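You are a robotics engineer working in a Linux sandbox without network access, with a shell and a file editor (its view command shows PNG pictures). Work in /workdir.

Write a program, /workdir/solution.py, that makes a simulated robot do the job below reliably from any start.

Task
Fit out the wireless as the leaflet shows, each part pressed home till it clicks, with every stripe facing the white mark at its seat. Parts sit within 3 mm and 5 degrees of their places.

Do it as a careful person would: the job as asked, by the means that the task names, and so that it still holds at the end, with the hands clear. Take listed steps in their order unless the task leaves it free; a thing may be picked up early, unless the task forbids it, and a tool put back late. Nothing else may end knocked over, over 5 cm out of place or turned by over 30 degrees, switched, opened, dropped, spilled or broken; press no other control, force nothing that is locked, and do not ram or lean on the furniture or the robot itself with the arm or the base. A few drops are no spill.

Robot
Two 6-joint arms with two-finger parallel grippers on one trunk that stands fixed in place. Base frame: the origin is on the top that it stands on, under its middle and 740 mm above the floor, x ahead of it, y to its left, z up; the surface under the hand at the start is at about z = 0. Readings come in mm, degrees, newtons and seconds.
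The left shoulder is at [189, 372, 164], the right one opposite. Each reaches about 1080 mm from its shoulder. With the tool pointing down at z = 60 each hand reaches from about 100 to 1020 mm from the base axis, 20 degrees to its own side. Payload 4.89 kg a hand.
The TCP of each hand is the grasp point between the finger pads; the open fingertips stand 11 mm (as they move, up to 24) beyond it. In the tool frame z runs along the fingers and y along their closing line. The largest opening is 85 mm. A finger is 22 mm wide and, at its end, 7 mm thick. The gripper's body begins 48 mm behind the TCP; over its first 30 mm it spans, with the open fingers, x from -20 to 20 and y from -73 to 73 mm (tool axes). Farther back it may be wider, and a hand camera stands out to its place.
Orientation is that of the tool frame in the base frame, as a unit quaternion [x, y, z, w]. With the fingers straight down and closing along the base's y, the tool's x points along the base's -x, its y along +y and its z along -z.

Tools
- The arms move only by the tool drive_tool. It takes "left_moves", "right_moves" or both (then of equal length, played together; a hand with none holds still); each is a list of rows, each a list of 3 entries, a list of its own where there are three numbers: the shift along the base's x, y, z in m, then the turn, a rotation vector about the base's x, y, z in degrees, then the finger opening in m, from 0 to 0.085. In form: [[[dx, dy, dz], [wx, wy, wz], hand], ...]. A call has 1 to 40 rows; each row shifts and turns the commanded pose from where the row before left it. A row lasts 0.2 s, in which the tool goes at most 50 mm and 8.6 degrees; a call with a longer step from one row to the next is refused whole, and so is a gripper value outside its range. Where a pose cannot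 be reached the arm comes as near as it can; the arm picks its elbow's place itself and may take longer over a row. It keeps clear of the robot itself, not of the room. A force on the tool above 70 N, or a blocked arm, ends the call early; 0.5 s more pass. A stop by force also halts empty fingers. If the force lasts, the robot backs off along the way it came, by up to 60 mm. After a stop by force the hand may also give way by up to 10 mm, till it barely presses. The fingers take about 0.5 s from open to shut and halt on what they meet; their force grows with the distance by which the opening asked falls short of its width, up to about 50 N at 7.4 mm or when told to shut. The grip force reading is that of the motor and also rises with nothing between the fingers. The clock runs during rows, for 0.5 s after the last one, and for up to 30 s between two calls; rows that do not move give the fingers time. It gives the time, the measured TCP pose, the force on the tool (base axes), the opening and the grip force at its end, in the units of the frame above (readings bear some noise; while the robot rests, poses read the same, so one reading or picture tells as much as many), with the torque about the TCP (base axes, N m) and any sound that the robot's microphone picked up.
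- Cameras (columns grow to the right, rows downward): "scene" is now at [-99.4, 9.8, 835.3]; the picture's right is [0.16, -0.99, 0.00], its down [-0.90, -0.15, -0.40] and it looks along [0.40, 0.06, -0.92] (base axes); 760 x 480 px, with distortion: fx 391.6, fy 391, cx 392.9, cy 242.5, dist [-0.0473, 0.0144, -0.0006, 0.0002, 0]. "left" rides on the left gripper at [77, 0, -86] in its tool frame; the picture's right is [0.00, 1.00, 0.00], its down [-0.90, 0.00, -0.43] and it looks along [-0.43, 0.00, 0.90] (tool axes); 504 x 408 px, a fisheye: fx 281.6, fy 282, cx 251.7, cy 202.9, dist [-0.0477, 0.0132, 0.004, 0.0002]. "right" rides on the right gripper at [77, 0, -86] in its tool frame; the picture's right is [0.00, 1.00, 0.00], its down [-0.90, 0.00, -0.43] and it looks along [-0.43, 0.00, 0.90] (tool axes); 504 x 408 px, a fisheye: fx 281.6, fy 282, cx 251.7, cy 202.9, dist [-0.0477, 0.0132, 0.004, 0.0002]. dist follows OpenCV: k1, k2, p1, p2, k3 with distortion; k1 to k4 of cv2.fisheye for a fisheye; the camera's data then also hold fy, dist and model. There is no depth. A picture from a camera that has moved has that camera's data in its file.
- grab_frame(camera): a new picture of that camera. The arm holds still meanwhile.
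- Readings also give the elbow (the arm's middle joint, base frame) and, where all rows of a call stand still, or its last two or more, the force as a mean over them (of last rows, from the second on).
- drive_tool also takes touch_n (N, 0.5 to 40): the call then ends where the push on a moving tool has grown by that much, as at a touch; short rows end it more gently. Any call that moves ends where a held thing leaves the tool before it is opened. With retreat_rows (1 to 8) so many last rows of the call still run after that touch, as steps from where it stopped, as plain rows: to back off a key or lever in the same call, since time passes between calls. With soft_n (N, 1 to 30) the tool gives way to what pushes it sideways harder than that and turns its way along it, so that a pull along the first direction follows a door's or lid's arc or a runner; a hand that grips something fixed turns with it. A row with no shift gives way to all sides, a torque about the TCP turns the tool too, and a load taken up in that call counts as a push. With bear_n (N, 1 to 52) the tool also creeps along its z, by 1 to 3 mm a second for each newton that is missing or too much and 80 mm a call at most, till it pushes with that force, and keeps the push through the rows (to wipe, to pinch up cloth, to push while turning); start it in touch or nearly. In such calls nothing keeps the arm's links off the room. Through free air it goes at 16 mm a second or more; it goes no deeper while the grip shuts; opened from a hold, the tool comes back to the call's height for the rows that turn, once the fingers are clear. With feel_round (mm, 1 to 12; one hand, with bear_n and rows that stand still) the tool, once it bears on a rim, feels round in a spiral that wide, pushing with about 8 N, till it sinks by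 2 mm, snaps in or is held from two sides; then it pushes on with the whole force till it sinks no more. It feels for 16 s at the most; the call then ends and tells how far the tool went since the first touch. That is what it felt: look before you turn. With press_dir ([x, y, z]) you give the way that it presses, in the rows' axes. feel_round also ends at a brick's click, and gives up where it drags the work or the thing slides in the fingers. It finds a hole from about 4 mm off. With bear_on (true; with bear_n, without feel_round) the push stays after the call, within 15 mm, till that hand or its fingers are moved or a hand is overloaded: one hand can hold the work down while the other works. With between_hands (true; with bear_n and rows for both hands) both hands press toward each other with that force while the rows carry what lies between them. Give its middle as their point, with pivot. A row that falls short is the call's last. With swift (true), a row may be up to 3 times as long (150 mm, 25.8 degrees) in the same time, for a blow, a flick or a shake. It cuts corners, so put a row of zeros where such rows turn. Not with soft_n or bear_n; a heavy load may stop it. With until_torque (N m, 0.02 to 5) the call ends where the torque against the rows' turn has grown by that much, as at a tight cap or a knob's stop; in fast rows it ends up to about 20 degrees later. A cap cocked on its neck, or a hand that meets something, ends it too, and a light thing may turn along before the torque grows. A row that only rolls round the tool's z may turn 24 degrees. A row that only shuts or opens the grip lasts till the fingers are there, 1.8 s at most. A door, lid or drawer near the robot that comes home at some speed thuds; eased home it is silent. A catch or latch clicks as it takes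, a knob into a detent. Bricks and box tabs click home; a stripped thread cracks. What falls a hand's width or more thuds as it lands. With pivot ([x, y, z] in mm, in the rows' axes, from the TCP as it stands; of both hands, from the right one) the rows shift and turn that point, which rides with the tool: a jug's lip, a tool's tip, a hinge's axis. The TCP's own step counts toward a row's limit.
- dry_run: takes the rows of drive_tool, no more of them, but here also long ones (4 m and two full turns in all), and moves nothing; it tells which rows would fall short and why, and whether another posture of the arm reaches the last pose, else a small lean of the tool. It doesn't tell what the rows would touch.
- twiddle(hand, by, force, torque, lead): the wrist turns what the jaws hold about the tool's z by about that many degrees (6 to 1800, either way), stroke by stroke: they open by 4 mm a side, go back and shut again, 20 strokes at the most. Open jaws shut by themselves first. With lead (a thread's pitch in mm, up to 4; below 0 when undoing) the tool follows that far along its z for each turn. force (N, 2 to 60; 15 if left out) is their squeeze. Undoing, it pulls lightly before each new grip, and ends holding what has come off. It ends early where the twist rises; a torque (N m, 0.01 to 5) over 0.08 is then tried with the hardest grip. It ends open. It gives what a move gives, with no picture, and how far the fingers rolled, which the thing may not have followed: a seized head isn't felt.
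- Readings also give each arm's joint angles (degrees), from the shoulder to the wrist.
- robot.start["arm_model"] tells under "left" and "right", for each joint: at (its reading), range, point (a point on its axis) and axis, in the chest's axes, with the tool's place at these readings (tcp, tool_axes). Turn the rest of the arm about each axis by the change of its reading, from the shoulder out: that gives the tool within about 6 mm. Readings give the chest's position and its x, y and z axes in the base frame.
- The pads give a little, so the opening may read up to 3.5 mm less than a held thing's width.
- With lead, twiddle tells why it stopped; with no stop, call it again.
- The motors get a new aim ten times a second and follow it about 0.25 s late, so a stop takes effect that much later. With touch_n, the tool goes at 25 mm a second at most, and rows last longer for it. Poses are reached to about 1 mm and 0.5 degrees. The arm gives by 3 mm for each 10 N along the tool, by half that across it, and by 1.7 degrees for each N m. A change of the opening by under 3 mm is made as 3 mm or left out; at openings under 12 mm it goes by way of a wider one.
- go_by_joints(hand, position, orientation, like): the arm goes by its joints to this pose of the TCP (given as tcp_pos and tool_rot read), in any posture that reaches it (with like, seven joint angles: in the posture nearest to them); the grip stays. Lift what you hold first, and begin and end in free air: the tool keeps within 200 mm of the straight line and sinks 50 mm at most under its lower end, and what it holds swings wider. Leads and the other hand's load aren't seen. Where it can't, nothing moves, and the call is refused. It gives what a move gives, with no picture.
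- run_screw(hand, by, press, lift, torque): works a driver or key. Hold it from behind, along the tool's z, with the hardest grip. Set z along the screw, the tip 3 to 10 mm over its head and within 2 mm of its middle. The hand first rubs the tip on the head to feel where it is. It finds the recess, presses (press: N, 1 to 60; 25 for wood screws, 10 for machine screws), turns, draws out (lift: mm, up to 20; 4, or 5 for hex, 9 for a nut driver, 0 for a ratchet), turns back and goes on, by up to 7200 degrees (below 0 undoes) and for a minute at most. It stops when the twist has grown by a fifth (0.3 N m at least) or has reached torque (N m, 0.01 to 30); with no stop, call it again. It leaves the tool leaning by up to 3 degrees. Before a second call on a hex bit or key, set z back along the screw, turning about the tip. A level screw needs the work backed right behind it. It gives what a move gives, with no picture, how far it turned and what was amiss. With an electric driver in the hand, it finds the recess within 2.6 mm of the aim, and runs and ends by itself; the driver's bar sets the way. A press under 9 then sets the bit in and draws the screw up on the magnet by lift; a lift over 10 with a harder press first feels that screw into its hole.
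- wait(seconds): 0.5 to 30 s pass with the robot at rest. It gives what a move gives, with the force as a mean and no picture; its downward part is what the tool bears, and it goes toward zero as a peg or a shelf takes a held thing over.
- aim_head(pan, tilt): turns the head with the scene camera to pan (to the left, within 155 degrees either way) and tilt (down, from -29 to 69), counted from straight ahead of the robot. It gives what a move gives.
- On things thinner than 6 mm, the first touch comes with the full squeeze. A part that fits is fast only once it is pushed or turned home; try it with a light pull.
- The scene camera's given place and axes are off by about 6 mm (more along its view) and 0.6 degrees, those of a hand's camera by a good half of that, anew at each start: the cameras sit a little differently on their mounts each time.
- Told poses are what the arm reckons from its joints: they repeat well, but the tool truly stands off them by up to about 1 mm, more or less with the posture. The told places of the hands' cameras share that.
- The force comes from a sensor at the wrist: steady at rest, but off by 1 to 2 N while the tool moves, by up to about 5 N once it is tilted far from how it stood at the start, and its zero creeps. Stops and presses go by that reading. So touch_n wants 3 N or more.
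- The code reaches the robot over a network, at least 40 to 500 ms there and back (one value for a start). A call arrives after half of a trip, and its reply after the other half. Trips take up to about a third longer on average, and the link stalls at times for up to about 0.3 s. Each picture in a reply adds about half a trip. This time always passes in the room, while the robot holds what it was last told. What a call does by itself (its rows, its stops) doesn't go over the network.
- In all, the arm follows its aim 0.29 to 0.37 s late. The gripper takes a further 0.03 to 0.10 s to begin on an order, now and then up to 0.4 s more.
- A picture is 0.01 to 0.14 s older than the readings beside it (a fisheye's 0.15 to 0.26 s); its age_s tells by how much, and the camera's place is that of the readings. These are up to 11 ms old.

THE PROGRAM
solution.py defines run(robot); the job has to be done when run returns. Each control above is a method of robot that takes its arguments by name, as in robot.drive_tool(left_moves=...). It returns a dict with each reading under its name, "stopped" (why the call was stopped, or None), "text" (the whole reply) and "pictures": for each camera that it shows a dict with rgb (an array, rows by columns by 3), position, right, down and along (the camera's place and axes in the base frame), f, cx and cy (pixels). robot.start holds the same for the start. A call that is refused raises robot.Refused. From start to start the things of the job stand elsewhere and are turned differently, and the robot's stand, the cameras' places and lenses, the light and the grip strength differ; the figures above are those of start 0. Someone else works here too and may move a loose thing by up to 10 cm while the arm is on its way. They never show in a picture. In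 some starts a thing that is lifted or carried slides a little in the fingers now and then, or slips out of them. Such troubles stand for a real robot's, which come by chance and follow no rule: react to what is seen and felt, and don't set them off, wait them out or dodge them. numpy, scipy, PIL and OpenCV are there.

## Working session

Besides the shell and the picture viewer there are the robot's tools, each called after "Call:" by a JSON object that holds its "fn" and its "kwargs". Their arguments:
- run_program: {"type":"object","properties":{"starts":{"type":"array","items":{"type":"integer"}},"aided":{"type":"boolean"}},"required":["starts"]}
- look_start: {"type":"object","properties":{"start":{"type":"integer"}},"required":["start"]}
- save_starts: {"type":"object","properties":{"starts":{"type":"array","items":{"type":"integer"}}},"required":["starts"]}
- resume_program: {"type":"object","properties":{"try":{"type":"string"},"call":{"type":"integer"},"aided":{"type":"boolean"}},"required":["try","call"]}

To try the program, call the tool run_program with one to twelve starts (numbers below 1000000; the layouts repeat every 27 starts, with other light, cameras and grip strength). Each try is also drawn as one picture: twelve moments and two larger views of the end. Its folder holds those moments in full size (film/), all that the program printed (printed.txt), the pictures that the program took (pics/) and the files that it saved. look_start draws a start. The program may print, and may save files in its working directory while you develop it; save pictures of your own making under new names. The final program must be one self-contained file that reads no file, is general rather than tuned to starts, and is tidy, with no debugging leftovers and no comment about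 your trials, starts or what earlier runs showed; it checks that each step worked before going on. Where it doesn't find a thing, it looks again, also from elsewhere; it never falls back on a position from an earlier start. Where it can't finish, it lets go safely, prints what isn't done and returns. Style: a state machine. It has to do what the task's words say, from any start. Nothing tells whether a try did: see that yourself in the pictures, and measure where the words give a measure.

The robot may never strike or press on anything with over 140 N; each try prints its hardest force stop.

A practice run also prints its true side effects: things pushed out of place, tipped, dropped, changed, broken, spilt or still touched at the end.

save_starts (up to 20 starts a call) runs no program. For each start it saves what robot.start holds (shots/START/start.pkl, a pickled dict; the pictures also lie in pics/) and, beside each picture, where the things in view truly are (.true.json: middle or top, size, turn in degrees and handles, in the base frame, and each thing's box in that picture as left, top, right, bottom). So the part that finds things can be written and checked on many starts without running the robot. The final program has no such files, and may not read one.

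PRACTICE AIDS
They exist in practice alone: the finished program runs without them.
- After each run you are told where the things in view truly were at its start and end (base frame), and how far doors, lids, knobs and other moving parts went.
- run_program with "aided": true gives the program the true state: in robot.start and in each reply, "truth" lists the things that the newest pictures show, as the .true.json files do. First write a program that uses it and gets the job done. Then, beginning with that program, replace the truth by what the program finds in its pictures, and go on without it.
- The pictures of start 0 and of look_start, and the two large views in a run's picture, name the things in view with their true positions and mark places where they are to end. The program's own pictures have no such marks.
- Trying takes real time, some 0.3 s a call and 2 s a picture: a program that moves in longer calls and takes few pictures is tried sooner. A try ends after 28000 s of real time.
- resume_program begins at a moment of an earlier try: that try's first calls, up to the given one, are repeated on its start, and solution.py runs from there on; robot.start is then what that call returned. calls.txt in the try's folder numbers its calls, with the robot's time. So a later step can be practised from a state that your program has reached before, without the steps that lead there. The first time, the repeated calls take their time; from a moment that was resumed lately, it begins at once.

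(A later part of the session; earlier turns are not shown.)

Call:
{"fn": "run_program", "kwargs": {"starts": [277,278,279,280,281,282,283,284]}}

```text
start 277: the program ran to its end; ended at 1471 s after 643 calls; force stops 0; side effects: none; picture: runs/058_start277/film.png
truly, at the start (base frame, mm): wireless case middle [273.0, -178.0, 33.0], turned 91.0 degrees; red valve middle [385.0, 130.0, 15.0], turned -50.0 degrees; gold valve middle [208.0, 119.0, 15.0], turned 163.0 degrees; grey valve middle [173.0, 261.0, 18.0], turned -146.0 degrees; clear valve middle [536.0, -577.0, 19.0], turned -161.0 degrees; blue valve middle [482.0, -149.0, 17.0], turned 79.0 degrees; green coil middle [273.0, 311.0, 15.0], turned 49.0 degrees; screening can middle [403.0, 38.0, 22.0], turned 18.0 degrees; orange coil middle [482.0, -304.0, 15.0], turned 115.0 degrees; screening can middle [387.0, -466.0, 22.0], turned -68.0 degrees; fluted knob middle [431.0, 179.0, 9.0], turned 17.0 degrees; fluted knob middle [186.0, -572.0, 9.0], turned 123.0 degrees; tuning dial middle [295.0, -614.0, 11.0], turned 87.0 degrees; short valve rack middle [266.0, -465.0, 11.0], turned -90.0 degrees; wireless leaflet middle [625.0, -165.0, 133.0], turned -90.0 degrees; coffer lid middle [646.0, -625.0, 59.0], turned to -0.0 degrees (shut 0.0, open 100.0)
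truly, at the end (base frame, mm): wireless case middle [273.0, -178.0, 33.0], turned 91.0 degrees; red valve middle [222.0, -298.0, 97.0], turned 90.0 degrees; gold valve middle [222.0, -238.0, 101.0], turned 91.0 degrees; grey valve middle [221.0, -178.0, 104.0], turned 90.0 degrees; clear valve middle [220.0, -118.0, 107.0], turned 91.0 degrees; blue valve middle [219.0, -58.0, 102.0], turned 91.0 degrees; screening can middle [311.0, -57.0, 88.0], turned 1.0 degrees; screening can middle [314.0, -297.0, 88.0], turned 31.0 degrees; fluted knob middle [319.0, -237.0, 63.0], turned -6.0 degrees; fluted knob middle [317.0, -117.0, 63.0], turned -21.0 degrees; tuning dial middle [313.0, -177.0, 65.0], turned 92.0 degrees; wireless leaflet middle [625.0, -165.0, 133.0], turned -90.0 degrees
truly, parts that move: coffer lid turns from 0 (shut) to 100 (open) degrees: -0 at the start, -0 to -0 on the way, -0 at the end
grasp: the fingers missed the can

start 278: the program ran to its end; ended at 1335 s after 583 calls; force stops 0; side effects: none; picture: runs/058_start278/film.png
truly, at the start (base frame, mm): wireless case middle [336.0, 35.0, 33.0], turned -90.0 degrees; red valve middle [352.0, 317.0, 15.0], turned 122.0 degrees; gold valve middle [350.0, 453.0, 15.0], turned 161.0 degrees; grey valve middle [174.0, 135.0, 18.0], turned -131.0 degrees; clear valve middle [424.0, -392.0, 19.0], turned -169.0 degrees; blue valve middle [159.0, -84.0, 17.0], turned 142.0 degrees; green coil middle [484.0, 233.0, 15.0], turned 169.0 degrees; screening can middle [60.0, 253.0, 22.0], turned 147.0 degrees; orange coil middle [448.0, -187.0, 15.0], turned -24.0 degrees; screening can middle [488.0, -91.0, 22.0], turned 4.0 degrees; fluted knob middle [340.0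, 254.0, 9.0], turned 117.0 degrees; fluted knob middle [456.0, -276.0, 9.0], turned 72.0 degrees; tuning dial middle [110.0, -243.0, 11.0], turned 129.0 degrees; wireless leaflet middle [625.0, 35.0, 133.0], turned -90.0 degrees; long valve rack middle [266.0, 350.0, 11.0], turned -90.0 degrees; coffer lid middle [645.0, -425.0, 59.0], turned to -0.0 degrees (shut 0.0, open 100.0)
truly, at the end (base frame, mm): wireless case middle [336.0, 35.0, 33.0], turned -90.0 degrees; red valve middle [387.0, 155.0, 97.0], turned -89.0 degrees; gold valve middle [387.0, 95.0, 101.0], turned -90.0 degrees; grey valve middle [388.0, 35.0, 104.0], turned -89.0 degrees; clear valve middle [388.0, -25.0, 107.0], turned -90.0 degrees; blue valve middle [388.0, -85.0, 102.0], turned -90.0 degrees; screening can middle [295.0, 155.0, 88.0], turned 100.0 degrees; screening can middle [296.0, -85.0, 88.0], turned 180.0 degrees; fluted knob middle [290.0, 95.0, 63.0], turned 88.0 degrees; fluted knob middle [291.0, -25.0, 63.0], turned 84.0 degrees; tuning dial middle [296.0, 35.0, 65.0], turned -90.0 degrees; long valve rack middle [266.0, 350.0, 11.0], turned -90.0 degrees
truly, parts that move: coffer lid turns from 0 (shut) to 100 (open) degrees: -0 at the start, -0 to -0 on the way, -0 at the end

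start 279: the program ran to its end; ended at 1440 s after 641 calls; force stops 0; side effects: none; picture: runs/058_start279/film.png
truly, at the start (base frame, mm): wireless case middle [391.0, -46.0, 33.0], turned -86.0 degrees; red valve middle [181.0, 228.0, 15.0], turned 94.0 degrees; gold valve middle [427.0, 390.0, 15.0], turned -33.0 degrees; grey valve middle [222.0, 398.0, 18.0], turned 156.0 degrees; clear valve middle [136.0, -102.0, 19.0], turned -105.0 degrees; blue valve middle [438.0, -515.0, 17.0], turned -87.0 degrees; green coil middle [424.0, 280.0, 15.0], turned 116.0 degrees; screening can middle [421.0, 186.0, 22.0], turned -73.0 degrees; orange coil middle [542.0, -306.0, 15.0], turned -55.0 degrees; screening can middle [402.0, -295.0, 22.0], turned 146.0 degrees; fluted knob middle [353.0, 284.0, 9.0], turned -64.0 degrees; fluted knob middle [196.0, -249.0, 9.0], turned 155.0 degrees; tuning dial middle [320.0, -466.0, 11.0], turned -110.0 degrees; wireless leaflet middle [626.0, -21.0, 133.0], turned -91.0 degrees; coffer lid middle [645.0, -475.0, 59.0], turned to -0.0 degrees (shut 0.0, open 100.0); short valve rack middle [266.0, -315.0, 11.0], turned -90.0 degrees
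truly, at the end (base frame, mm): wireless case middle [391.0, -46.0, 33.0], turned -86.0 degrees; red valve middle [433.0, 78.0, 97.0], turned -86.0 degrees; gold valve middle [438.0, 18.0, 101.0], turned -86.0 degrees; grey valve middle [442.0, -42.0, 104.0], turned -86.0 degrees; clear valve middle [447.0, -101.0, 107.0], turned -85.0 degrees; blue valve middle [451.0, -161.0, 102.0], turned -85.0 degrees; screening can middle [342.0, 71.0, 88.0], turned -105.0 degrees; screening can middle [360.0, -168.0, 88.0], turned 104.0 degrees; fluted knob middle [341.0, 11.0, 63.0], turned -63.0 degrees; fluted knob middle [350.0, -109.0, 63.0], turned 165.0 degrees; tuning dial middle [351.0, -49.0, 65.0], turned -86.0 degrees; wireless leaflet middle [626.0, -21.0, 133.0], turned -91.0 degrees; short valve rack middle [266.0, -315.0, 11.0], turned -90.0 degrees
truly, parts that move: coffer lid turns from 0 (shut) to 100 (open) degrees: -0 at the start, -0 to -0 on the way, -0 at the end
find_in_hand: the red valve is not seen in the hand
pass_to_top: the red valve is not plainly seen in the hand
pass_to_top: the other hand did not get the red valve

start 280: the program ran to its end; ended at 1501 s after 606 calls; force stops 0; side effects: none; picture: runs/058_start280/film.png
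truly, at the start (base frame, mm): wireless case middle [336.0, 35.0, 33.0], turned -90.0 degrees; red valve middle [378.0, 346.0, 15.0], turned 103.0 degrees; gold valve middle [188.0, 300.0, 15.0], turned 46.0 degrees; grey valve middle [168.0, 244.0, 18.0], turned 107.0 degrees; clear valve middle [450.0, -178.0, 19.0], turned -83.0 degrees; blue valve middle [198.0, -132.0, 17.0], turned -179.0 degrees; green coil middle [488.0, 298.0, 15.0], turned 99.0 degrees; screening can middle [377.0, 262.0, 22.0], turned 29.0 degrees; orange coil middle [506.0, -298.0, 15.0], turned -151.0 degrees; screening can middle [343.0, -186.0, 22.0], turned -178.0 degrees; fluted knob middle [499.0, 355.0, 9.0], turned 107.0 degrees; fluted knob middle [376.0, -285.0, 9.0], turned 77.0 degrees; tuning dial middle [153.0, -272.0, 11.0], turned -7.0 degrees; wireless leaflet middle [630.0, 30.0, 133.0], turned -90.0 degrees; long valve rack middle [277.0, 371.0, 11.0], turned -86.0 degrees; coffer lid middle [645.0, -425.0, 59.0], turned to -0.0 degrees (shut 0.0, open 100.0)
truly, at the end (base frame, mm): wireless case middle [336.0, 35.0, 33.0], turned -90.0 degrees; red valve middle [387.0, 155.0, 97.0], turned -89.0 degrees; gold valve middle [387.0, 95.0, 101.0], turned -89.0 degrees; grey valve middle [388.0, 35.0, 104.0], turned -89.0 degrees; clear valve middle [388.0, -25.0, 107.0], turned -89.0 degrees; blue valve middle [388.0, -85.0, 102.0], turned -89.0 degrees; screening can middle [295.0, 155.0, 88.0], turned 79.0 degrees; screening can middle [296.0, -85.0, 88.0], turned 0.0 degrees; fluted knob middle [290.0, 95.0, 63.0], turned 119.0 degrees; fluted knob middle [291.0, -25.0, 63.0], turned 92.0 degrees; tuning dial middle [296.0, 35.0, 65.0], turned -89.0 degrees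; wireless leaflet middle [630.0, 30.0, 133.0], turned -90.0 degrees
truly, parts that move: coffer lid turns from 0 (shut) to 100 (open) degrees: -0 at the start, -0 to -0 on the way, -0 at the end
pass_to_top: the hands can't meet

start 281: the program ran to its end; ended at 1252 s after 643 calls; force stops 0; side effects: none; picture: runs/058_start281/film.png
truly, at the start (base frame, mm): wireless case middle [342.0, -163.0, 33.0], turned -86.0 degrees; red valve middle [183.0, -130.0, 15.0], turned -16.0 degrees; gold valve middle [239.0, 325.0, 15.0], turned 110.0 degrees; grey valve middle [179.0, 149.0, 18.0], turned -166.0 degrees; clear valve middle [59.0, -208.0, 19.0], turned 175.0 degrees; blue valve middle [434.0, -577.0, 17.0], turned -108.0 degrees; green coil middle [82.0, 249.0, 15.0], turned 96.0 degrees; screening can middle [468.0, 236.0, 22.0], turned 22.0 degrees; orange coil middle [410.0, -431.0, 15.0], turned -139.0 degrees; screening can middle [257.0, -616.0, 22.0], turned 144.0 degrees; fluted knob middle [368.0, 103.0, 9.0], turned 11.0 degrees; fluted knob middle [104.0, -304.0, 9.0], turned 101.0 degrees; tuning dial middle [346.0, -658.0, 11.0], turned -17.0 degrees; wireless leaflet middle [633.0, -178.0, 133.0], turned -90.0 degrees; long valve rack middle [266.0, 150.0, 11.0], turned -90.0 degrees
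truly, at the end (base frame, mm): wireless case middle [342.0, -163.0, 33.0], turned -86.0 degrees; red valve middle [385.0, -40.0, 97.0], turned -86.0 degrees; gold valve middle [389.0, -100.0, 101.0], turned -85.0 degrees; grey valve middle [394.0, -159.0, 104.0], turned -85.0 degrees; clear valve middle [398.0, -219.0, 107.0], turned -86.0 degrees; blue valve middle [403.0, -279.0, 102.0], turned -85.0 degrees; screening can middle [293.0, -47.0, 88.0], turned -125.0 degrees; screening can middle [311.0, -286.0, 88.0], turned -5.0 degrees; fluted knob middle [292.0, -107.0, 63.0], turned 9.0 degrees; fluted knob middle [302.0, -227.0, 63.0], turned 151.0 degrees; tuning dial middle [302.0, -167.0, 65.0], turned -87.0 degrees; wireless leaflet middle [633.0, -178.0, 133.0], turned -90.0 degrees; short valve rack middle [266.0, -465.0, 11.0], turned -90.0 degrees
truly, parts that move: coffer lid turns from 0 (shut) to 100 (open) degrees: -0 at the start, -0 to -0 on the way, -0 at the end
pass_to_top: the hands can't meet
pass_to_top: the can is not plainly seen in the hand

start 282: the program ran to its end; ended at 1455 s after 600 calls; force stops 0; side effects: none; picture: runs/058_start282/film.png
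truly, at the start (base frame, mm): wireless case middle [320.0, 20.0, 33.0], turned -88.0 degrees; red valve middle [176.0, 42.0, 15.0], turned 103.0 degrees; gold valve middle [185.0, 331.0, 15.0], turned -33.0 degrees; grey valve middle [170.0, 107.0, 18.0], turned -43.0 degrees; clear valve middle [453.0, -253.0, 19.0], turned -140.0 degrees; blue valve middle [356.0, -400.0, 17.0], turned 27.0 degrees; green coil middle [317.0, 536.0, 15.0], turned -131.0 degrees; screening can middle [360.0, 259.0, 22.0], turned -53.0 degrees; orange coil middle [478.0, 14.0, 15.0], turned 120.0 degrees; screening can middle [362.0, -315.0, 22.0], turned -59.0 degrees; fluted knob middle [452.0, 396.0, 9.0], turned 129.0 degrees; fluted knob middle [127.0, -171.0, 9.0], turned -99.0 degrees; tuning dial middle [535.0, -429.0, 11.0], turned 6.0 degrees; wireless leaflet middle [625.0, 35.0, 133.0], turned -90.0 degrees; coffer lid middle [645.0, -425.0, 59.0], turned to -0.0 degrees (shut 0.0, open 100.0); spares coffer middle [646.0, -425.0, 28.0], turned -84.0 degrees
truly, at the end (base frame, mm): wireless case middle [320.0, 20.0, 33.0], turned -88.0 degrees; red valve middle [368.0, 142.0, 97.0], turned -88.0 degrees; gold valve middle [370.0, 82.0, 101.0], turned -86.0 degrees; grey valve middle [372.0, 22.0, 104.0], turned -88.0 degrees; clear valve middle [374.0, -38.0, 107.0], turned -89.0 degrees; blue valve middle [376.0, -98.0, 102.0], turned -87.0 degrees; screening can middle [276.0, 138.0, 88.0], turned 12.0 degrees; screening can middle [284.0, -102.0, 88.0], turned 92.0 degrees; fluted knob middle [277.0, -42.0, 63.0], turned 81.0 degrees; fluted knob middle [273.0, 78.0, 63.0], turned -17.0 degrees; tuning dial middle [280.0, 18.0, 65.0], turned -88.0 degrees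; short valve rack middle [266.0, -265.0, 11.0], turned -90.0 degrees; wireless leaflet middle [625.0, 35.0, 133.0], turned -90.0 degrees
truly, parts that move: coffer lid turns from 0 (shut) to 100 (open) degrees: -0 at the start, -0 to -0 on the way, -0 at the end

start 283: the program ran to its end; ended at 1253 s after 621 calls; force stops 0; side effects: none; picture: runs/058_start283/film.png
truly, at the start (base frame, mm): wireless case middle [336.0, -65.0, 33.0], turned -90.0 degrees; red valve middle [392.0, 320.0, 15.0], turned -157.0 degrees; gold valve middle [165.0, 34.0, 15.0], turned -117.0 degrees; grey valve middle [454.0, 266.0, 18.0], turned 58.0 degrees; clear valve middle [494.0, -495.0, 19.0], turned 154.0 degrees; blue valve middle [248.0, -519.0, 17.0], turned 91.0 degrees; green coil middle [342.0, 199.0, 15.0], turned -76.0 degrees; screening can middle [407.0, 148.0, 22.0], turned 96.0 degrees; orange coil middle [347.0, -546.0, 15.0], turned 163.0 degrees; screening can middle [149.0, -122.0, 22.0], turned 86.0 degrees; fluted knob middle [474.0, 57.0, 9.0], turned 155.0 degrees; fluted knob middle [445.0, -300.0, 9.0], turned 103.0 degrees; tuning dial middle [379.0, -308.0, 11.0], turned -157.0 degrees; wireless leaflet middle [630.0, -48.0, 133.0], turned -91.0 degrees; short valve rack middle [266.0, -365.0, 11.0], turned -90.0 degrees; coffer lid middle [645.0, -525.0, 59.0], turned to -0.0 degrees (shut 0.0, open 100.0)
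truly, at the end (base frame, mm): wireless case middle [335.0, -65.0, 33.0], turned -90.0 degrees; red valve middle [388.0, 54.0, 97.0], turned -91.0 degrees; gold valve middle [388.0, -6.0, 101.0], turned -90.0 degrees; grey valve middle [387.0, -66.0, 104.0], turned -90.0 degrees; clear valve middle [387.0, -126.0, 107.0], turned -91.0 degrees; blue valve middle [387.0, -186.0, 102.0], turned -91.0 degrees; screening can middle [296.0, 55.0, 88.0], turned -51.0 degrees; screening can middle [295.0, -185.0, 88.0], turned 170.0 degrees; fluted knob middle [291.0, -5.0, 63.0], turned -178.0 degrees; fluted knob middle [290.0, -125.0, 63.0], turned 106.0 degrees; tuning dial middle [295.0, -65.0, 65.0], turned -91.0 degrees; short valve rack middle [266.0, -365.0, 11.0], turned -90.0 degrees
truly, parts that move: coffer lid turns from 0 (shut) to 100 (open) degrees: -0 at the start, -0 to -0 on the way, -0 at the end
feel_round: the gold valve does not go in

start 284: the program ran to its end; ended at 1373 s after 641 calls; force stops 0; side effects: none; picture: runs/058_start284/film.png
truly, at the start (base frame, mm): wireless case middle [336.0, 135.0, 33.0], turned -90.0 degrees; red valve middle [186.0, 504.0, 15.0], turned -43.0 degrees; gold valve middle [184.0, 346.0, 15.0], turned -69.0 degrees; grey valve middle [183.0, 282.0, 18.0], turned 169.0 degrees; clear valve middle [315.0, -350.0, 19.0], turned 43.0 degrees; blue valve middle [467.0, -9.0, 17.0], turned 158.0 degrees; green coil middle [272.0, 602.0, 15.0], turned -142.0 degrees; screening can middle [356.0, 496.0, 22.0], turned 168.0 degrees; orange coil middle [359.0, -232.0, 15.0], turned -164.0 degrees; screening can middle [396.0, -132.0, 22.0], turned 128.0 degrees; fluted knob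 middle [419.0, 583.0, 9.0], turned -63.0 degrees; fluted knob middle [496.0, -213.0, 9.0], turned -6.0 degrees; tuning dial middle [150.0, -273.0, 11.0], turned -7.0 degrees; stall preserve middle [491.0, 1026.0, 53.0], turned -91.0 degrees; stall preserve middle [479.0, 1108.0, 53.0], turned -103.0 degrees; wireless leaflet middle [625.0, 135.0, 133.0], turned -90.0 degrees
truly, at the end (base frame, mm): wireless case middle [336.0, 135.0, 33.0], turned -90.0 degrees; red valve middle [388.0, 255.0, 97.0], turned -90.0 degrees; gold valve middle [388.0, 195.0, 101.0], turned -91.0 degrees; grey valve middle [388.0, 135.0, 104.0], turned -91.0 degrees; clear valve middle [388.0, 75.0, 107.0], turned -90.0 degrees; blue valve middle [387.0, 15.0, 102.0], turned -90.0 degrees; screening can middle [296.0, 255.0, 88.0], turned 130.0 degrees; screening can middle [295.0, 15.0, 88.0], turned 141.0 degrees; fluted knob middle [291.0, 195.0, 63.0], turned -158.0 degrees; fluted knob middle [291.0, 75.0, 63.0], turned -49.0 degrees; tuning dial middle [296.0, 135.0, 65.0], turned -90.0 degrees; wireless leaflet middle [625.0, 135.0, 133.0], turned -90.0 degrees; short valve rack middle [266.0, -165.0, 11.0], turned -90.0 degrees
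truly, parts that move: coffer lid turns from 0 (shut) to 100 (open) degrees: -0 at the start, -0 to -0 on the way, -0 at the end
pass_to_top: the hands can't meet
feel_round: the can does not go in
```

```bash
cd /workdir; cmp solution.py final_051.py && echo same; for s in 277 278 279 280 281 282 283 284; do echo "== $s"; cat runs/058_start$s/printed.txt; done; python3 dev/coils.py 058 "{277:(273,-178,91),278:(336,35,-90),279:(391,-46,-86),280:(336,35,-90),281:(342,-163,-86),282:(320,20,-88),283:(335,-65,-90),284:(336,135,-90)}"
```

```text
same
== 277
grasp: the fingers missed the can
== 278
== 279
find_in_hand: the red valve is not seen in the hand
pass_to_top: the red valve is not plainly seen in the hand
pass_to_top: the other hand did not get the red valve
== 280
pass_to_top: the hands can't meet
== 281
pass_to_top: the hands can't meet
pass_to_top: the can is not plainly seen in the hand
== 282
== 283
feel_round: the gold valve does not go in
== 284
pass_to_top: the hands can't meet
feel_round: the can does not go in
277 green coil /473_left.json off [-0.2  1.6  0.7] stripe -1.6
277 orange coil /524_left.json off [-1.5  1.2  0.7] stripe -0.4
278 green coil 404_right.json off [ 0.3  3.5 -1.3] stripe -1.3
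278 orange coil /458_left.json off [-3.2 -0.3 -2. ] stripe 0.0
279 green coil 454_right.json off [ 0.1 -0.4  0.9] stripe 0.2
279 orange coil /511_left.json off [ 2.6 -0.7 -1.1] stripe 0.9
280 green coil 428_right.json off [-5.3 -1.8  4.7] stripe -1.1
280 orange coil /485_left.json off [-0.   1.9 -0.4] stripe 0.3
281 green coil /431_left.json off [ 3.   0.7 -1.8] stripe 0.9
281 orange coil 484_right.json off [5.7 1.7 1.9] stripe 0.5
282 green coil 401_right.json off [ 4.4 -1.1  1.8] stripe 1.0
282 orange coil /459_left.json off [0.8 2.4 0.6] stripe 0.6
283 green coil 420_right.json off [ 2.9 -1.1  2.1] stripe 0.4
283 orange coil /478_left.json off [ 1.7  1.7 -0.8] stripe -1.5
284 green coil 398_right.json off [-0.5 -3.5  1.5] stripe 0.9
284 orange coil /453_left.json off [ 1.5 -1.1 -1.9] stripe 0.9
```

View /workdir/v/a.png

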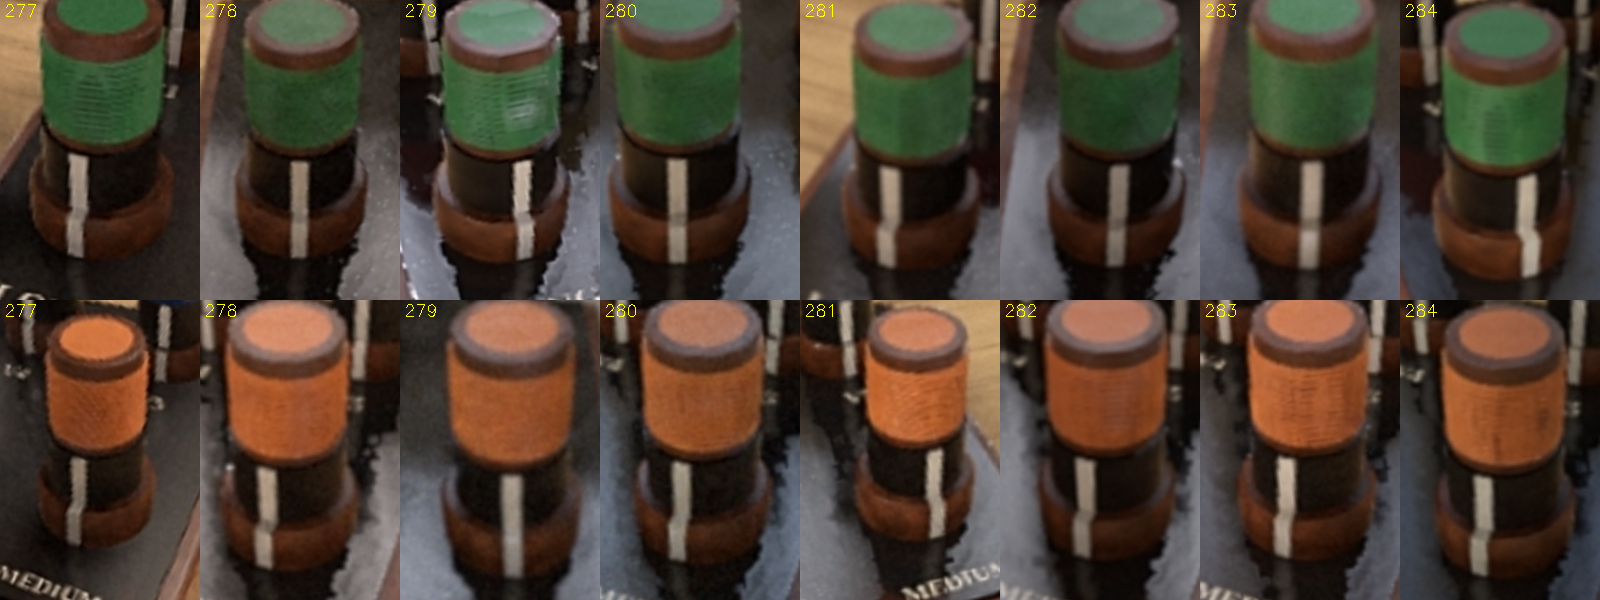

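```bash
cd /workdir && ls runs/058_start279; cat dev/odd.py | head -30; echo; ls runs/058_start279/pics/*.png | head -60 | xargs -n1 basename | tr '\n' ' '; cat mont.py | head -30
```

```text
calls.txt
film
film.png
pics
printed.txt
solution.py
"""odd.py RUN : only the steps of summ.py in which something happened"""
import subprocess,sys,re
for l in subprocess.run(['python3','/workdir/dev/summ.py']+sys.argv[1:],capture_output=True,text=True).stdout.splitlines():
    t=re.findall(r' T([+-]\d+)',l); striped=not l.startswith(('can','knob'))
    if l.startswith('==') or re.search(r'\||LAY|SEARCH|TAMP|FIND|OFF|felt',l) or (striped and t and abs(int(t[0]))>2): print(l[:int(__import__('os').environ.get('W',700))])

000_left.png 000_right.png 000_scene.png 003_left.png 004_right.png 007_left.png 009_right.png 013_left.png 016_right.png 018_left.png 021_right.png 024_left.png 029_right.png 032_right.png 036_right.png 040_left.png 043_left.png 048_left.png 052_right.png 055_right.png 059_right.png 065_right.png 072_right.png 078_left.png 080_left.png 082_left.png 090_right.png 091_left.png 095_left.png 098_left.png 100_left.png 104_right.png 105_left.png 116_left.png 118_left.png 121_left.png 129_right.png 135_right.png 139_right.png 140_left.png 150_right.png 152_right.png 154_right.png 156_right.png 160_left.png 163_left.png 181_left.png 184_left.png 191_left.png 195_left.png 196_right.png 206_left.png 208_left.png 210_left.png 213_left.png 215_right.png 218_right.png 234_right.png 239_right.png 245_right.png import sys,glob
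from PIL import Image, ImageDraw
def mont(files,out,cols=3,scale=1.0,rot=True,crop=None):
    ims=[]
    for f in files:
        im=Image.open(f).convert('RGB')
        if rot and 'scene' not in f: im=im.rotate(180)
        if crop: im=im.crop(crop)
        if scale!=1: im=im.resize((int(im.width*scale),int(im.height*scale)),Image.LANCZOS)
        ImageDraw.Draw(im).text((3,3),f.split('/')[-1][:-4],fill=(0,255,0))
        ims.append(im)
    w=max(i.width for i in ims);h=max(i.height for i in ims)
    W=Image.new('RGB',(w*min(cols,len(ims)),h*((len(ims)+cols-1)//cols)))
    for i,im in enumerate(ims): W.paste(im,((i%cols)*w,(i//cols)*h))
    W.save(out)
if __name__=='__main__':
    mont(sys.argv[4:],sys.argv[1],int(sys.argv[2]),float(sys.argv[3]))
```

```bash
cd /workdir && grep -n "print(" solution.py; sed -n 290,590p src/m_job.py
```

```text
2346:                print(f"{state.__name__}: {trouble}")
2787:            print(f"Not done: the {name} has not clicked at {self.step.place}")
2789:            print(f"Not done: the {name}'s stripe is {abs(turned):.0f} degrees off its mark")
2866:            print(f"finish: {trouble}")
2869:                print(f"Not done: {step.kind.name} at {step.place}")
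        return self.carry_on()

    # -- from hand to hand

    def pass_part(self, grips, to_top):
        giver = self.hold.arm
        self.hold = pass_on(self.body, self.hold, grips, to_top)
        self.body.glide(giver, giver.pose @ shift(-Z * APPROACH), rest=1)

    def pass_to_top(self):
        """The other hand takes the part by its top; if the stripe is known, so that it can seat it."""
        hold, taker = self.hold, self.hold.arm.other
        side = bearing(inverse(hold.pose)[:3, 2])
        grips = [top_grip(hold.kind, side + roll) for roll in range(0, 360, 30)]
        for grip, roll in zip(grips, range(0, 360, 30)):
            grip.cost = 4 * abs(np.cos(np.radians(roll)))
        if hold.stripe_known:
            grips = [grip for grip in grips if self.can_seat(taker, grip, False)]
        self.pass_part(grips, True)
        return self.measure

    def pass_back(self):
        """The other hand takes the part by its foot, so that it can be taken anew or laid down."""
        kind, ways = self.hold.kind, itertools.product(range(0, 360, 30), (False, True))
        self.pass_part([cross_grip(kind, foot_height(kind), side, flip) for side, flip in ways], False)
        return self.lay_down if self.only_moving or self.troubles > MOST_TROUBLES else self.pass_to_top

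    def measure(self):
        measure(self.body, self.hold)
        self.body.forget_shunned()
        return self.come_over_seat

    def lay_down(self):
        """Lays the part on free wood."""
        body, hold, arm = self.body, self.hold, self.hold.arm
        if hold.from_top and hold.kind.lies:
            return self.pass_back
        places = plan_resting(arm, self.bench, hold.kind, hold.pose, self.last_seen)
        body.travel_to_any((arm, shift(Z * APPROACH) @ place @ inverse(hold.pose)) for place in places)
        body.feel(arm, shift(-Z * (APPROACH + 6)) @ arm.pose, 4)
        self.part.pose, self.hold = hold.kind.resting(*hold.kind.place_of(hold.place)), None
        self.part.mouth_known = False
        let_go(body, arm, 16)
        body.glide(arm, arm.pose @ shift(-Z * APPROACH))
        body.forget_shunned()
        self.troubles += 1
        if self.step.fetches or self.troubles > MOST_TROUBLES:
            return self.next_step
        if not hold.kind.lies:
            self.note_fall(self.part.middle)
        return self.approach

    def set_down(self):
        """Lowers the part by feel, however it sits in the hand, and lets it go; if there is a way, on free wood."""
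        body, arm, solids = self.body, self.hold.arm, self.bench.solids()
        tools = free_places(self.bench, self.last_seen) @ frame(Z * 160, -Z)
        q = arm.reach(tools, -140)
        roomy = in_order(arm.travel_cost(q), lambda batch: arm.fits(q[batch], solids, TRANSIT_GAP))
        with contextlib.suppress(NoWay):
            body.travel_to_any((arm, tools[i]) for i in roomy)
        body.feel(arm, shift(-Z * arm.pose[2, 3]) @ arm.pose, 4)
        self.note_fall(arm.pose[:3, 3].copy())
        let_go(body, arm, 16)
        self.raise_hands()
        return self.approach if self.troubles <= MOST_TROUBLES else self.next_step

    # -- seating

    def come_over_seat(self):
        body, hold, arm = self.body, self.hold, self.hold.arm
        tools, costs = self.seatings(arm, hold.pose, hold.width, not hold.kind.striped)
        if not np.isfinite(costs).any():
            self.troubles += 1
            return self.pass_back if hold.kind.lies else self.lay_down
        self.seat_tool = inverse(self.bench.case) @ tools[costs.argmin()]
        body.travel(arm, self.over_seat(self.hover), rest=3, then=self.over_seat(0))
        if not self.check_case(body.look(arm)):
            self.troubles += 1
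            return self.come_over_seat if self.troubles <= MOST_TROUBLES else self.recover
        return self.lower

    def over_seat(self, height):
        return shift(Z * height) @ self.bench.case @ self.seat_tool

    def height_over_seat(self):
        return self.hold.arm.pose[2, 3] - self.over_seat(0)[2, 3]

    def lower(self):
        """Lowers the part by feel till it stands in its seat."""
        body, arm, name, entry = self.body, self.hold.arm, self.hold.kind.name, self.step.entry
        if body.feel(arm, self.over_seat(entry + 12), 7):
            raise Trouble(f"the {name} met something above its seat")
        body.run_rows(arm, [], rest=1)
        if not self.lookout.case_stayed(body.look(arm), self.hold.kind.solids(self.hold.place)) and self.troubles < 2:
            raise Trouble("the case is not where it was")
        body.settle(arm, self.over_seat(entry + 12))
        body.heard, self.free_force, self.surely_in = "", arm.force, False
        for _ in range(3):
            height = self.height_over_seat()
            body.feel(arm, shift(-Z * (height + 4)) @ arm.pose, 5)
            print('touch at', round(self.height_over_seat(), 1), arm.force, body.heard)  # DEV
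            if body.clicked() or not IN_SEAT < self.height_over_seat() < height - 1:
                break
        if body.clicked():
            return self.press
        on_rim = self.height_over_seat() > (MAYBE_IN_SEAT if self.hold.kind.lies else IN_SEAT)
        return self.feel_round if on_rim else self.align

    def feel_round(self):
        """Feels for the seat round where the part has met its rim."""
        body, arm, height = self.body, self.hold.arm, self.height_over_seat()
        body.run_rows(arm, [], rest=3, bear_n=10, feel_round=6, press_dir=[0, 0, -1])
        print('felt', round(self.height_over_seat(), 1), np.round(arm.pose[:2, 3] - self.over_seat(0)[:2, 3], 1), body.heard)  # DEV
        if body.clicked():
            return self.press
        if self.hold.kind is CAN and self.height_over_seat() > self.step.entry - 5:
            self.only_moving = True  # it may be the wrong way up, so it is laid down and looked at anew
        if self.height_over_seat() > MAYBE_IN_SEAT:
            raise Trouble(f"the {self.hold.kind.name} does not go in")
        self.surely_in = self.height_over_seat() < height - 5
        return self.align

    def align(self):
        """Turns the stripe to the mark; after the click that can't be done."""
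        self.surely_in |= self.height_over_seat() < IN_SEAT or self.hold.kind is CAN
        if self.hold.kind.striped:
            self.body.ease_off(self.hold.arm, self.free_force)
            return self.centre_key if self.hold.kind.plugs else self.turn_dial
        return self.press

    def centre_key(self):
        """Feels how far the plug's key lets it turn to each side, and turns it to the middle of that play."""
        body, arm = self.body, self.hold.arm
        axis, start, solids = transform(self.bench.case, self.step.foot), arm.pose, self.bench.solids()
        axis[:2] += (arm.pose - self.over_seat(0))[:2, 3]

        def turned():
            return difference(start, arm.pose)[1][2]

        middles, middle = [], 0.0
        for way in (1, -1):
            turns = spins(middle + way * np.array([0, 7, 14, 21]))
            q = joint_angles(arm.hand, shift(axis) @ turns @ shift(-axis) @ start)
            if not np.all(np.ptp(q, 0) < 60) or not arm.fits(q, solids, 1.0, hand_balls(arm.width)).all():
                continue
            if not body.swivel(arm, axis, middle + 9 * way - turned(), 3.0, rest=1, until_torque=0.3):
                body.swivel(arm, axis, -4 * way, rest=2)
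            if body.swivel(arm, axis, 15 * way, 0.4, rest=1, until_torque=0.3):
                raise Trouble(f"the {self.hold.kind.name}'s key is not in its keyway")
            middles.append(turned() - way * KEY_PLAY)
            middle, self.surely_in = np.mean(middles), True
            print('key', round(turned(), 1), np.round(arm.force - self.free_force, 1))  # DEV
        print('keymid', round(middle, 1))  # DEV
        if middles and np.ptp(middles) > 9:
            raise Trouble(f"the {self.hold.kind.name} has turned in the fingers")
        doubt = KEY_DOUBT / max(len(middles), 1)
        body.swivel(arm, axis, middle - np.clip(middle, -doubt, doubt) - turned(), rest=3)
        return self.press

    def bear_on_skirt(self):
        """Takes the dial anew with the fingertips on its skirt; if it slid under the push, it would also roll."""
        body, hold, arm = self.body, self.hold, self.hold.arm
        place = hold.place
        place[2, 3] = self.step.foot[2] + DETENT
        lowest = bounds(place_balls(arm.pose, hand_balls(hold.width)))[0][0, 2]
        let_go(body, arm, 6)
        body.run_rows(arm, [(Z * (place[2, 3] + SKIRT - 1 - lowest) / 3, np.zeros(3))] * 3, rest=1)
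        body.set_opening(arm, 0)
        hold.pose = inverse(arm.pose) @ place
        arm.load = hold.kind.balls(hold.pose)
        print('skirt', round(lowest - place[2, 3] - SKIRT, 1), np.round(arm.force - self.free_force, 1), body.heard)  # DEV

    def turn_dial(self):
        """Turns the dial on its shaft till the hand's camera shows its stripe at the mark."""
        if self.surely_in:
            self.bear_on_skirt()
        for _ in range(4):
            self.look_at_hold()
            off = wrap(bearing(self.bench.case[:3, 0]) - bearing(self.hold.place[:3, 0]))
            print('align', round(off, 1))  # DEV
            if abs(off) < 1.2 or self.body.clicked():
                return self.press
            self.body.swivel(self.hold.arm, self.hold.place[:3, 3], off, rest=3)
        raise Trouble("the dial does not turn to its mark")

    def press(self):
        """Presses the part home and lets it go."""
        body, arm = self.body, self.hold.arm
        if not body.push_home(arm, self.free_force, 2.5) and not self.surely_in:
            raise Shifted(f"the {self.hold.kind.name} does not click")
        self.part.seat, self.hold, self.arm = self.step.seat, None, arm
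        let_go(body, arm, RELEASE)
        body.glide(arm, shift(Z * 85) @ arm.pose, rest=1)
        return self.inspect if body.clicked() else self.tamp

    def tamp(self):
        """Presses on the top of a part that stands in its seat, with the fingers shut."""
        body, arm, kind = self.body, self.arm, self.part.kind
        tools, costs = self.seatings(arm, inverse(frame(Z * (kind.length + fingertip(0) + 12), -Z)), 0, True)
        above = tools[costs.argmin()]
        body.set_opening(arm, 0)
        body.travel(arm, shift(Z * 40) @ above)
        body.feel(arm, shift(-Z * 18) @ above, 5)
        body.push_home(arm, self.free_force, 6.0)
        body.glide(arm, shift(Z * 60) @ above)
        body.set_opening(arm, 40)
        return self.inspect

    def inspect(self):
        """Checks the click, the seat and the stripe. A part that has neither clicked nor shows there has fallen."""
        name, turned = self.part.kind.name, self.look_at_seat()
        if not self.body.clicked():
            if turned is None:
                self.note_fall(transform(self.bench.case, self.step.foot))
                raise Trouble(f"the {name} is not in its seat")
            print(f"Not done: the {name} has not clicked at {self.step.place}")
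        if turned is not None and abs(turned) > 5:
            print(f"Not done: the {name}'s stripe is {abs(turned):.0f} degrees off its mark")
        self.done.append(self.step)
        return self.plan_ahead

    def look_at_seat(self):
        """Looks at the seated part, if possible from the side of its mark.

        Returns by how much its stripe is off the mark, or None if no view shows the part there.
        """
        kind, part = self.part.kind, self.part
        for sides in ((0, -20, 20), (-50, 50), (120, 180, 240)):
            pose = self.bench.case @ part.seat
            leans = (50, 40, 25) if kind.lies else (10, 20, 30)
            sights = np.concatenate([leaning(lean, bearing(-pose[:3, 1]) + np.array(sides)) for lean in leans])
            try:
                view = self.lookout.view_of(transform(pose, Z * min(35, kind.length)), [190, 230], sights,
                                            np.repeat([0, 300, 900], len(sides)))
            except NoWay:
                continue
            self.check_case(view)
            pose = self.bench.case @ part.seat
            fitted, share = fit_outline(kind, [(view, WORLD)], pose, (1, 1, 3, 1, 1))
            print('inspect', kind.name, round(share, 2), np.round((inverse(pose) @ fitted)[:3, 3], 1), round(stripe_off(kind, view, fitted), 1))  # DEV
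            if share > 0.3:
                return stripe_off(kind, view, fitted)
        return None

    # -- when something goes wrong, and at the end

    def raise_hands(self):
        """Draws each hand that stands low back along its fingers, or straight up from the case."""
        for arm in self.body.arms:
            if solid_gap(arm.balls()[:, ALL_LINKS:], self.bench.solids())[0] < TRANSIT_GAP:
                near_case = case_solids(self.bench.case)[0].distance(arm.pose[:3, 3] * [1, 1, 0]) < 0
                self.body.glide(arm, shift(Z * self.hover if near_case else -arm.pose[:3, 2] * APPROACH) @ arm.pose)

    def recover(self):
        body, hold = self.body, self.hold
        body.run_rows(body.left, [], rest=2)
        if hold and not len(hold.arm.load):
            self.note_fall(hold.kind.middle(hold.place))
        for arm in body.arms:
            if self.stuck in (self.measure, self.find_in_hand):  # the next look is to have another background
                arm.shunned.append(arm.q)
            if arm.opening == 0 and not (self.hold and self.hold.arm is arm):
                let_go(body, arm, 12 if arm.width > 10 else 40)
        if self.step is None:
            return self.survey if self.troubles <= MOST_TROUBLES else self.finish
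        self.raise_hands()
        if self.hold is None and self.troubles > MOST_TROUBLES:
            return self.next_step
        if self.part.seat is not None:
            return self.inspect if body.clicked() else self.tamp
        if self.hold is None:
            return self.approach
        if isinstance(self.trouble, Shifted) and self.troubles <= MOST_TROUBLES:
            self.only_moving |= self.troubles % 3 == 0
            return self.find_in_hand if hold.kind.lies else self.lay_down
        if self.troubles > MOST_TROUBLES + 2 or isinstance(self.trouble, NoWay) and self.stuck == self.lay_down:
            return self.set_down
        fell_short = any(arm.caution for arm in body.arms)
        no_pass = isinstance(self.trouble, NoWay) and self.stuck == self.pass_to_top and not fell_short
        if self.troubles > MOST_TROUBLES or self.troubles % 3 == 0 or no_pass:
            return self.lay_down
        if not hold.kind.lies:
            self.look_at_hold()
        return self.carry_on()

    def finish(self):
        """Sets down what is still held, takes the hands clear and tells what is not done."""
        try:
            if self.hold:
                self.set_down()
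            self.raise_hands()
            for arm in self.body.arms:
                with contextlib.suppress(NoWay):
                    self.body.travel(arm, shift(Z * max(SURVEY_HEIGHT - arm.pose[2, 3], 0)) @ arm.pose)
        except (Trouble, self.body.robot.Refused) as trouble:
            print(f"finish: {trouble}")
        for step in STEPS:
            if step not in self.done:
                print(f"Not done: {step.kind.name} at {step.place}")
        return None
```

```bash
cd /workdir && python3 mont.py v/a.png 5 0.62 $(ls runs/058_start279/pics/*.png | awk -F/ '{n=substr($NF,1,3)+0; if (n>=29 && n<=140) print}'); for s in 277 281 283 284; do echo == $s; ls runs/058_start$s/pics/*.png | xargs -n1 basename | sed 's/.png//;s/_left/l/;s/_right/r/' | tr '\n' ' '; echo; done
```

```text
== 277
000l 000r 000_scene 003l 004r 007l 010l 012r 015r 017l 020r 022l 026l 029r 033l 037l 041l 046r 049r 053r 059l 066l 075r 082r 093r 095r 107r 110r 118r 126r 133r 142l 149l 154l 155r 165l 167l 169l 171l 174r 177r 192r 197r 203r 209r 210l 219r 222r 224r 226r 230l 234l 252r 256r 263r 267r 268l 278r 280r 282r 284r 287l 291l 310r 312r 318r 324r 325l 333r 335r 337r 339r 344l 347l 364r 368r 374r 379r 380l 389r 391r 393r 395r 399l 402l 416l 421r 427r 431r 432l 442r 444r 446r 448r 451l 454l 473l 476l 482l 487l 488r 496l 498l 500l 502l 505r 508r 524l 526l 530r 536r 540r 541l 551r 553r 555r 558l 561l 570l 573l 576l 582l 586l 587r 596l 598l 600l 604r 607r 616r 619l 625l 628l 631l 639l 648l 651l 657l 659l 662l 674l 679r 685r 687r 690r 699r 
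== 281
000l 000r 000_scene 003l 004r 007l 010l 012l 015r 017l 019r 022l 024r 027l 029r 033l 037l 042l 046r 049r 052r 059l 066l 071l 072r 083l 085l 087l 090l 093r 097r 117r 121r 128r 133r 134l 144r 146r 148r 151r 153l 156l 176r 180r 186r 191r 192l 201r 204r 206r 208r 210l 213l 234l 238r 244r 249r 250l 259r 262r 264r 266r 269l 272l 292l 296l 303l 308r 310r 312r 322l 328l 333l 334r 343l 345l 347l 349l 353r 356r 373r 377r 383r 389r 390l 399r 401r 403r 405r 409l 412l 431l 435l 441l 445l 446r 456l 458l 460l 462l 465r 468r 484r 486l 490l 496l 500l 501r 510l 512l 514l 517r 521r 530r 533l 536r 539r 546r 550r 551l 557l 559l 561l 565r 566l 576r 578r 580r 583l 586l 600l 604r 610r 613r 616r 626r 634r 637l 643l 646l 649l 671l 675l 681l 683l 686l 696l 
== 283
000l 000r 000_scene 003l 004r 007l 010r 014l 016r 019l 021r 026l 028r 031r 034l 037l 042l 046r 049r 054r 059l 066l 071l 072r 083l 085l 087l 089l 092r 095r 117r 120r 127r 133r 134l 144r 146r 148r 150r 154l 157l 169r 172r 174r 176r 178l 181l 200l 203l 210l 214l 215r 225l 227l 229l 232l 236r 239r 257r 260r 266r 271r 272l 281r 283r 286r 288r 291l 294l 312l 316r 322r 326r 327l 337r 339r 341r 343r 346l 349l 367l 371l 377l 381l 382r 392l 394l 396l 398l 401r 404r 420r 423r 430r 434r 435l 444r 446r 448r 450r 454l 457l 478l 481r 483r 486r 492r 497r 498l 507r 509r 511r 514l 517l 528l 531l 533l 536l 542l 546l 547r 557l 559l 561l 564r 567r 579r 582r 589r 591r 594r 600r 602r 609r 612l 615l 622l 626l 629l 648l 652l 658l 660l 664l 675l 
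== 284
000l 000r 000_scene 003l 004r 007r 010r 012l 015r 018l 021r 023r 026l 028r 031r 034l 037l 040l 044r 047r 052r 056l 064l 071l 072r 083l 085l 087l 090l 094r 097r 120r 123r 130r 135r 136l 146r 148r 150r 152r 156l 159l 177l 180r 187r 191r 192l 202r 205r 207r 209r 212l 216l 233l 236r 243r 247r 248l 258r 260r 262r 264r 268l 271l 288l 291l 297l 302l 303r 312l 315l 317l 319l 322r 325r 341l 346l 352l 356l 357r 367l 369l 371l 373l 376r 379r 398r 401r 408r 412r 413l 422r 424r 426r 429r 432l 435l 453l 455l 458l 464l 468l 469r 479l 481l 483l 486r 489r 500r 502r 504r 507r 513r 519l 521l 523l 530r 533r 539r 545r 546l 555r 557r 559r 562l 565l 576l 577r 588r 589l 598r 600r 602r 604l 607l 615l 619l 625l 627l 630l 637l 639l 646l 649l 656l 658l 661l 672l 675l 681l 683l 686l 697l 
```

View /workdir/v/a.png

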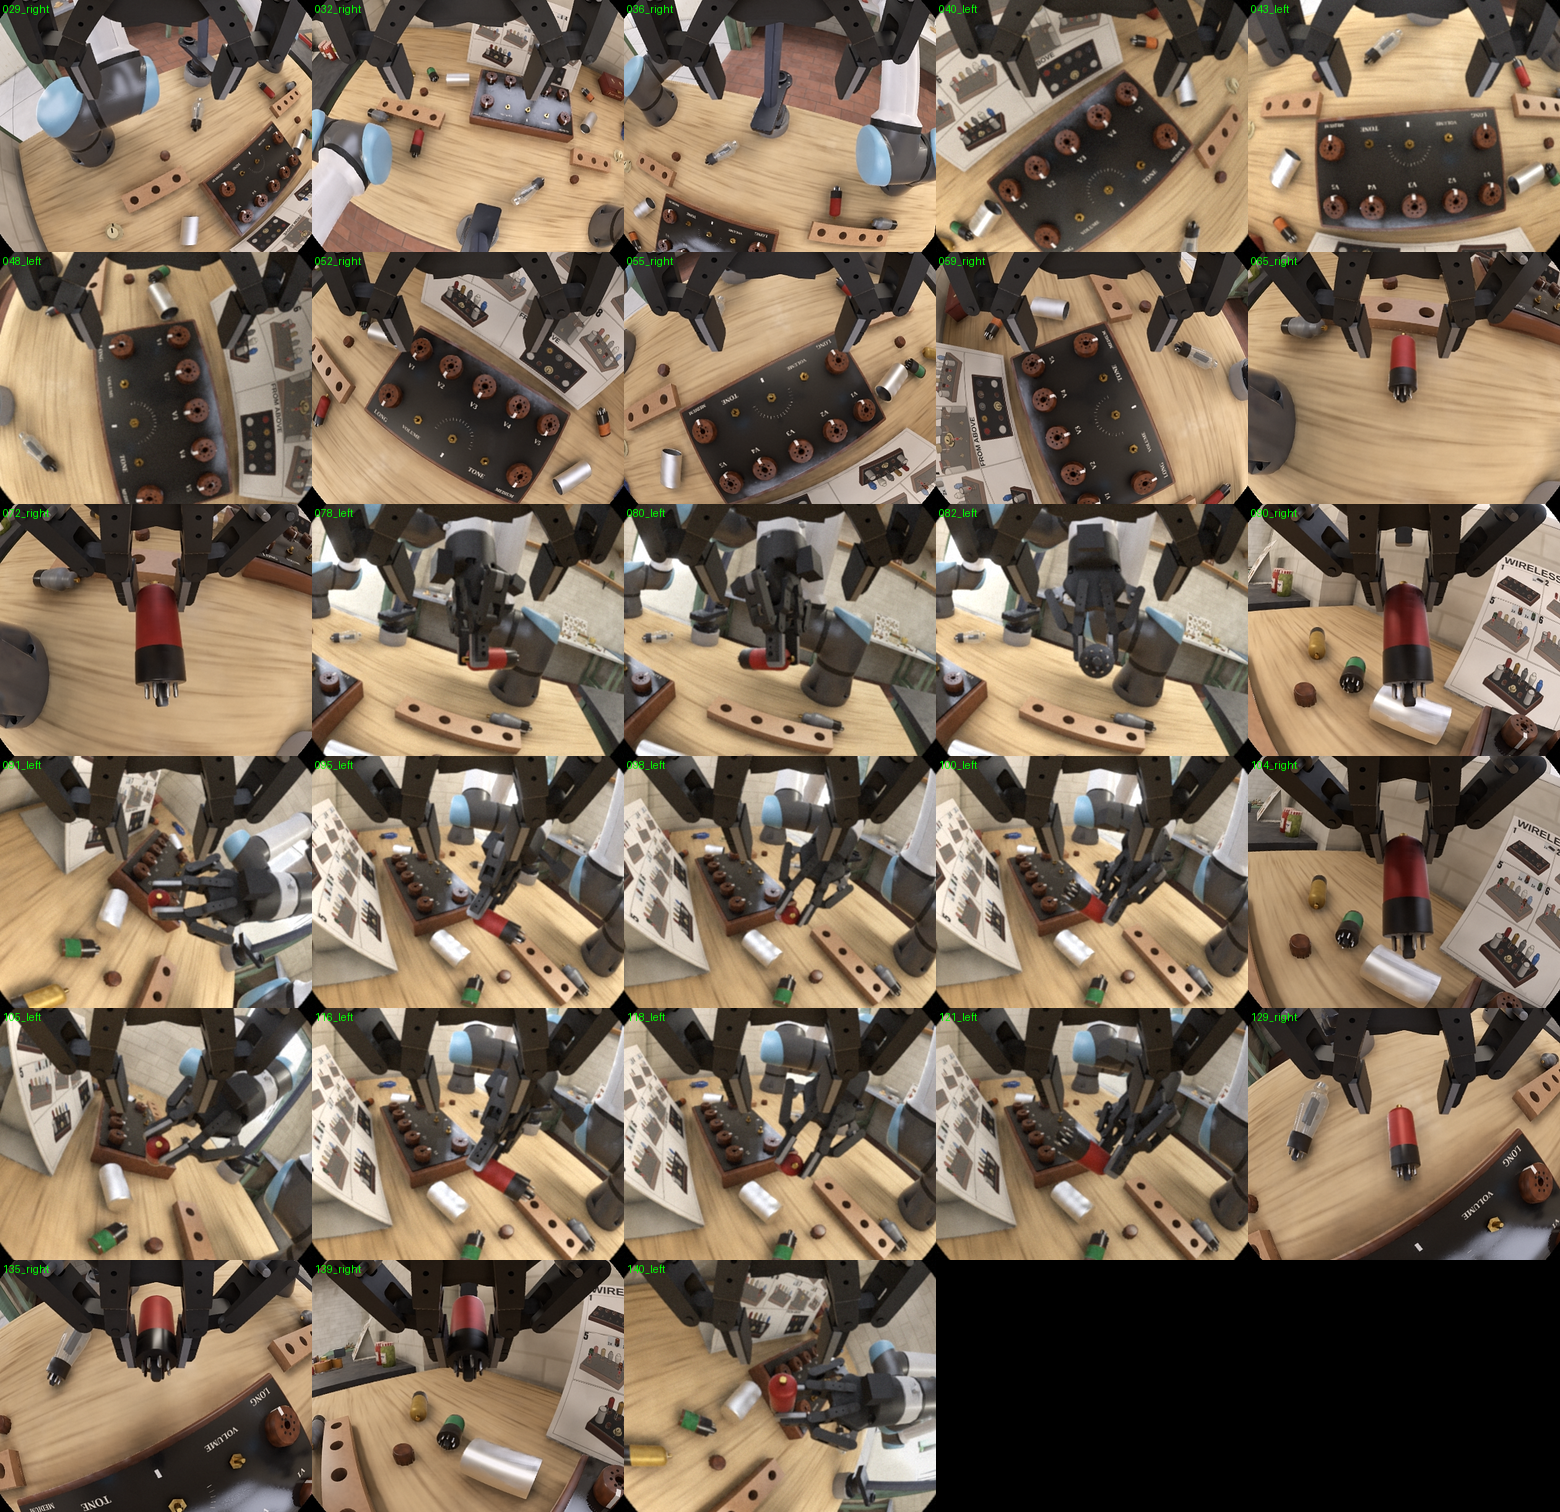

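```bash
cd /workdir && P=runs/058_start; python3 mont.py v/a.png 6 0.52 $(for n in 570 573 576 582 586 587 596 598 600 604 607 616; do ls ${P}277/pics/${n}_*.png; done; for n in 539 546 550 551 557 559 561 565 566 576 578 580; do ls ${P}281/pics/${n}_*.png; done;  for n in 144 146 148 150 154 157 169 172 174 176 178 181; do ls ${P}283/pics/${n}_*.png; done); python3 mont.py v/b.png 6 0.52 $(for n in 458 464 468 469 479 481 483 486 489 500 502 504 507 513 519 521 523 530 533 539 545 546 555 557 559 562 565 576 577 588 589 598 600 602 604 607; do ls ${P}284/pics/${n}_*.png; done)
```

```text
(no output)
```

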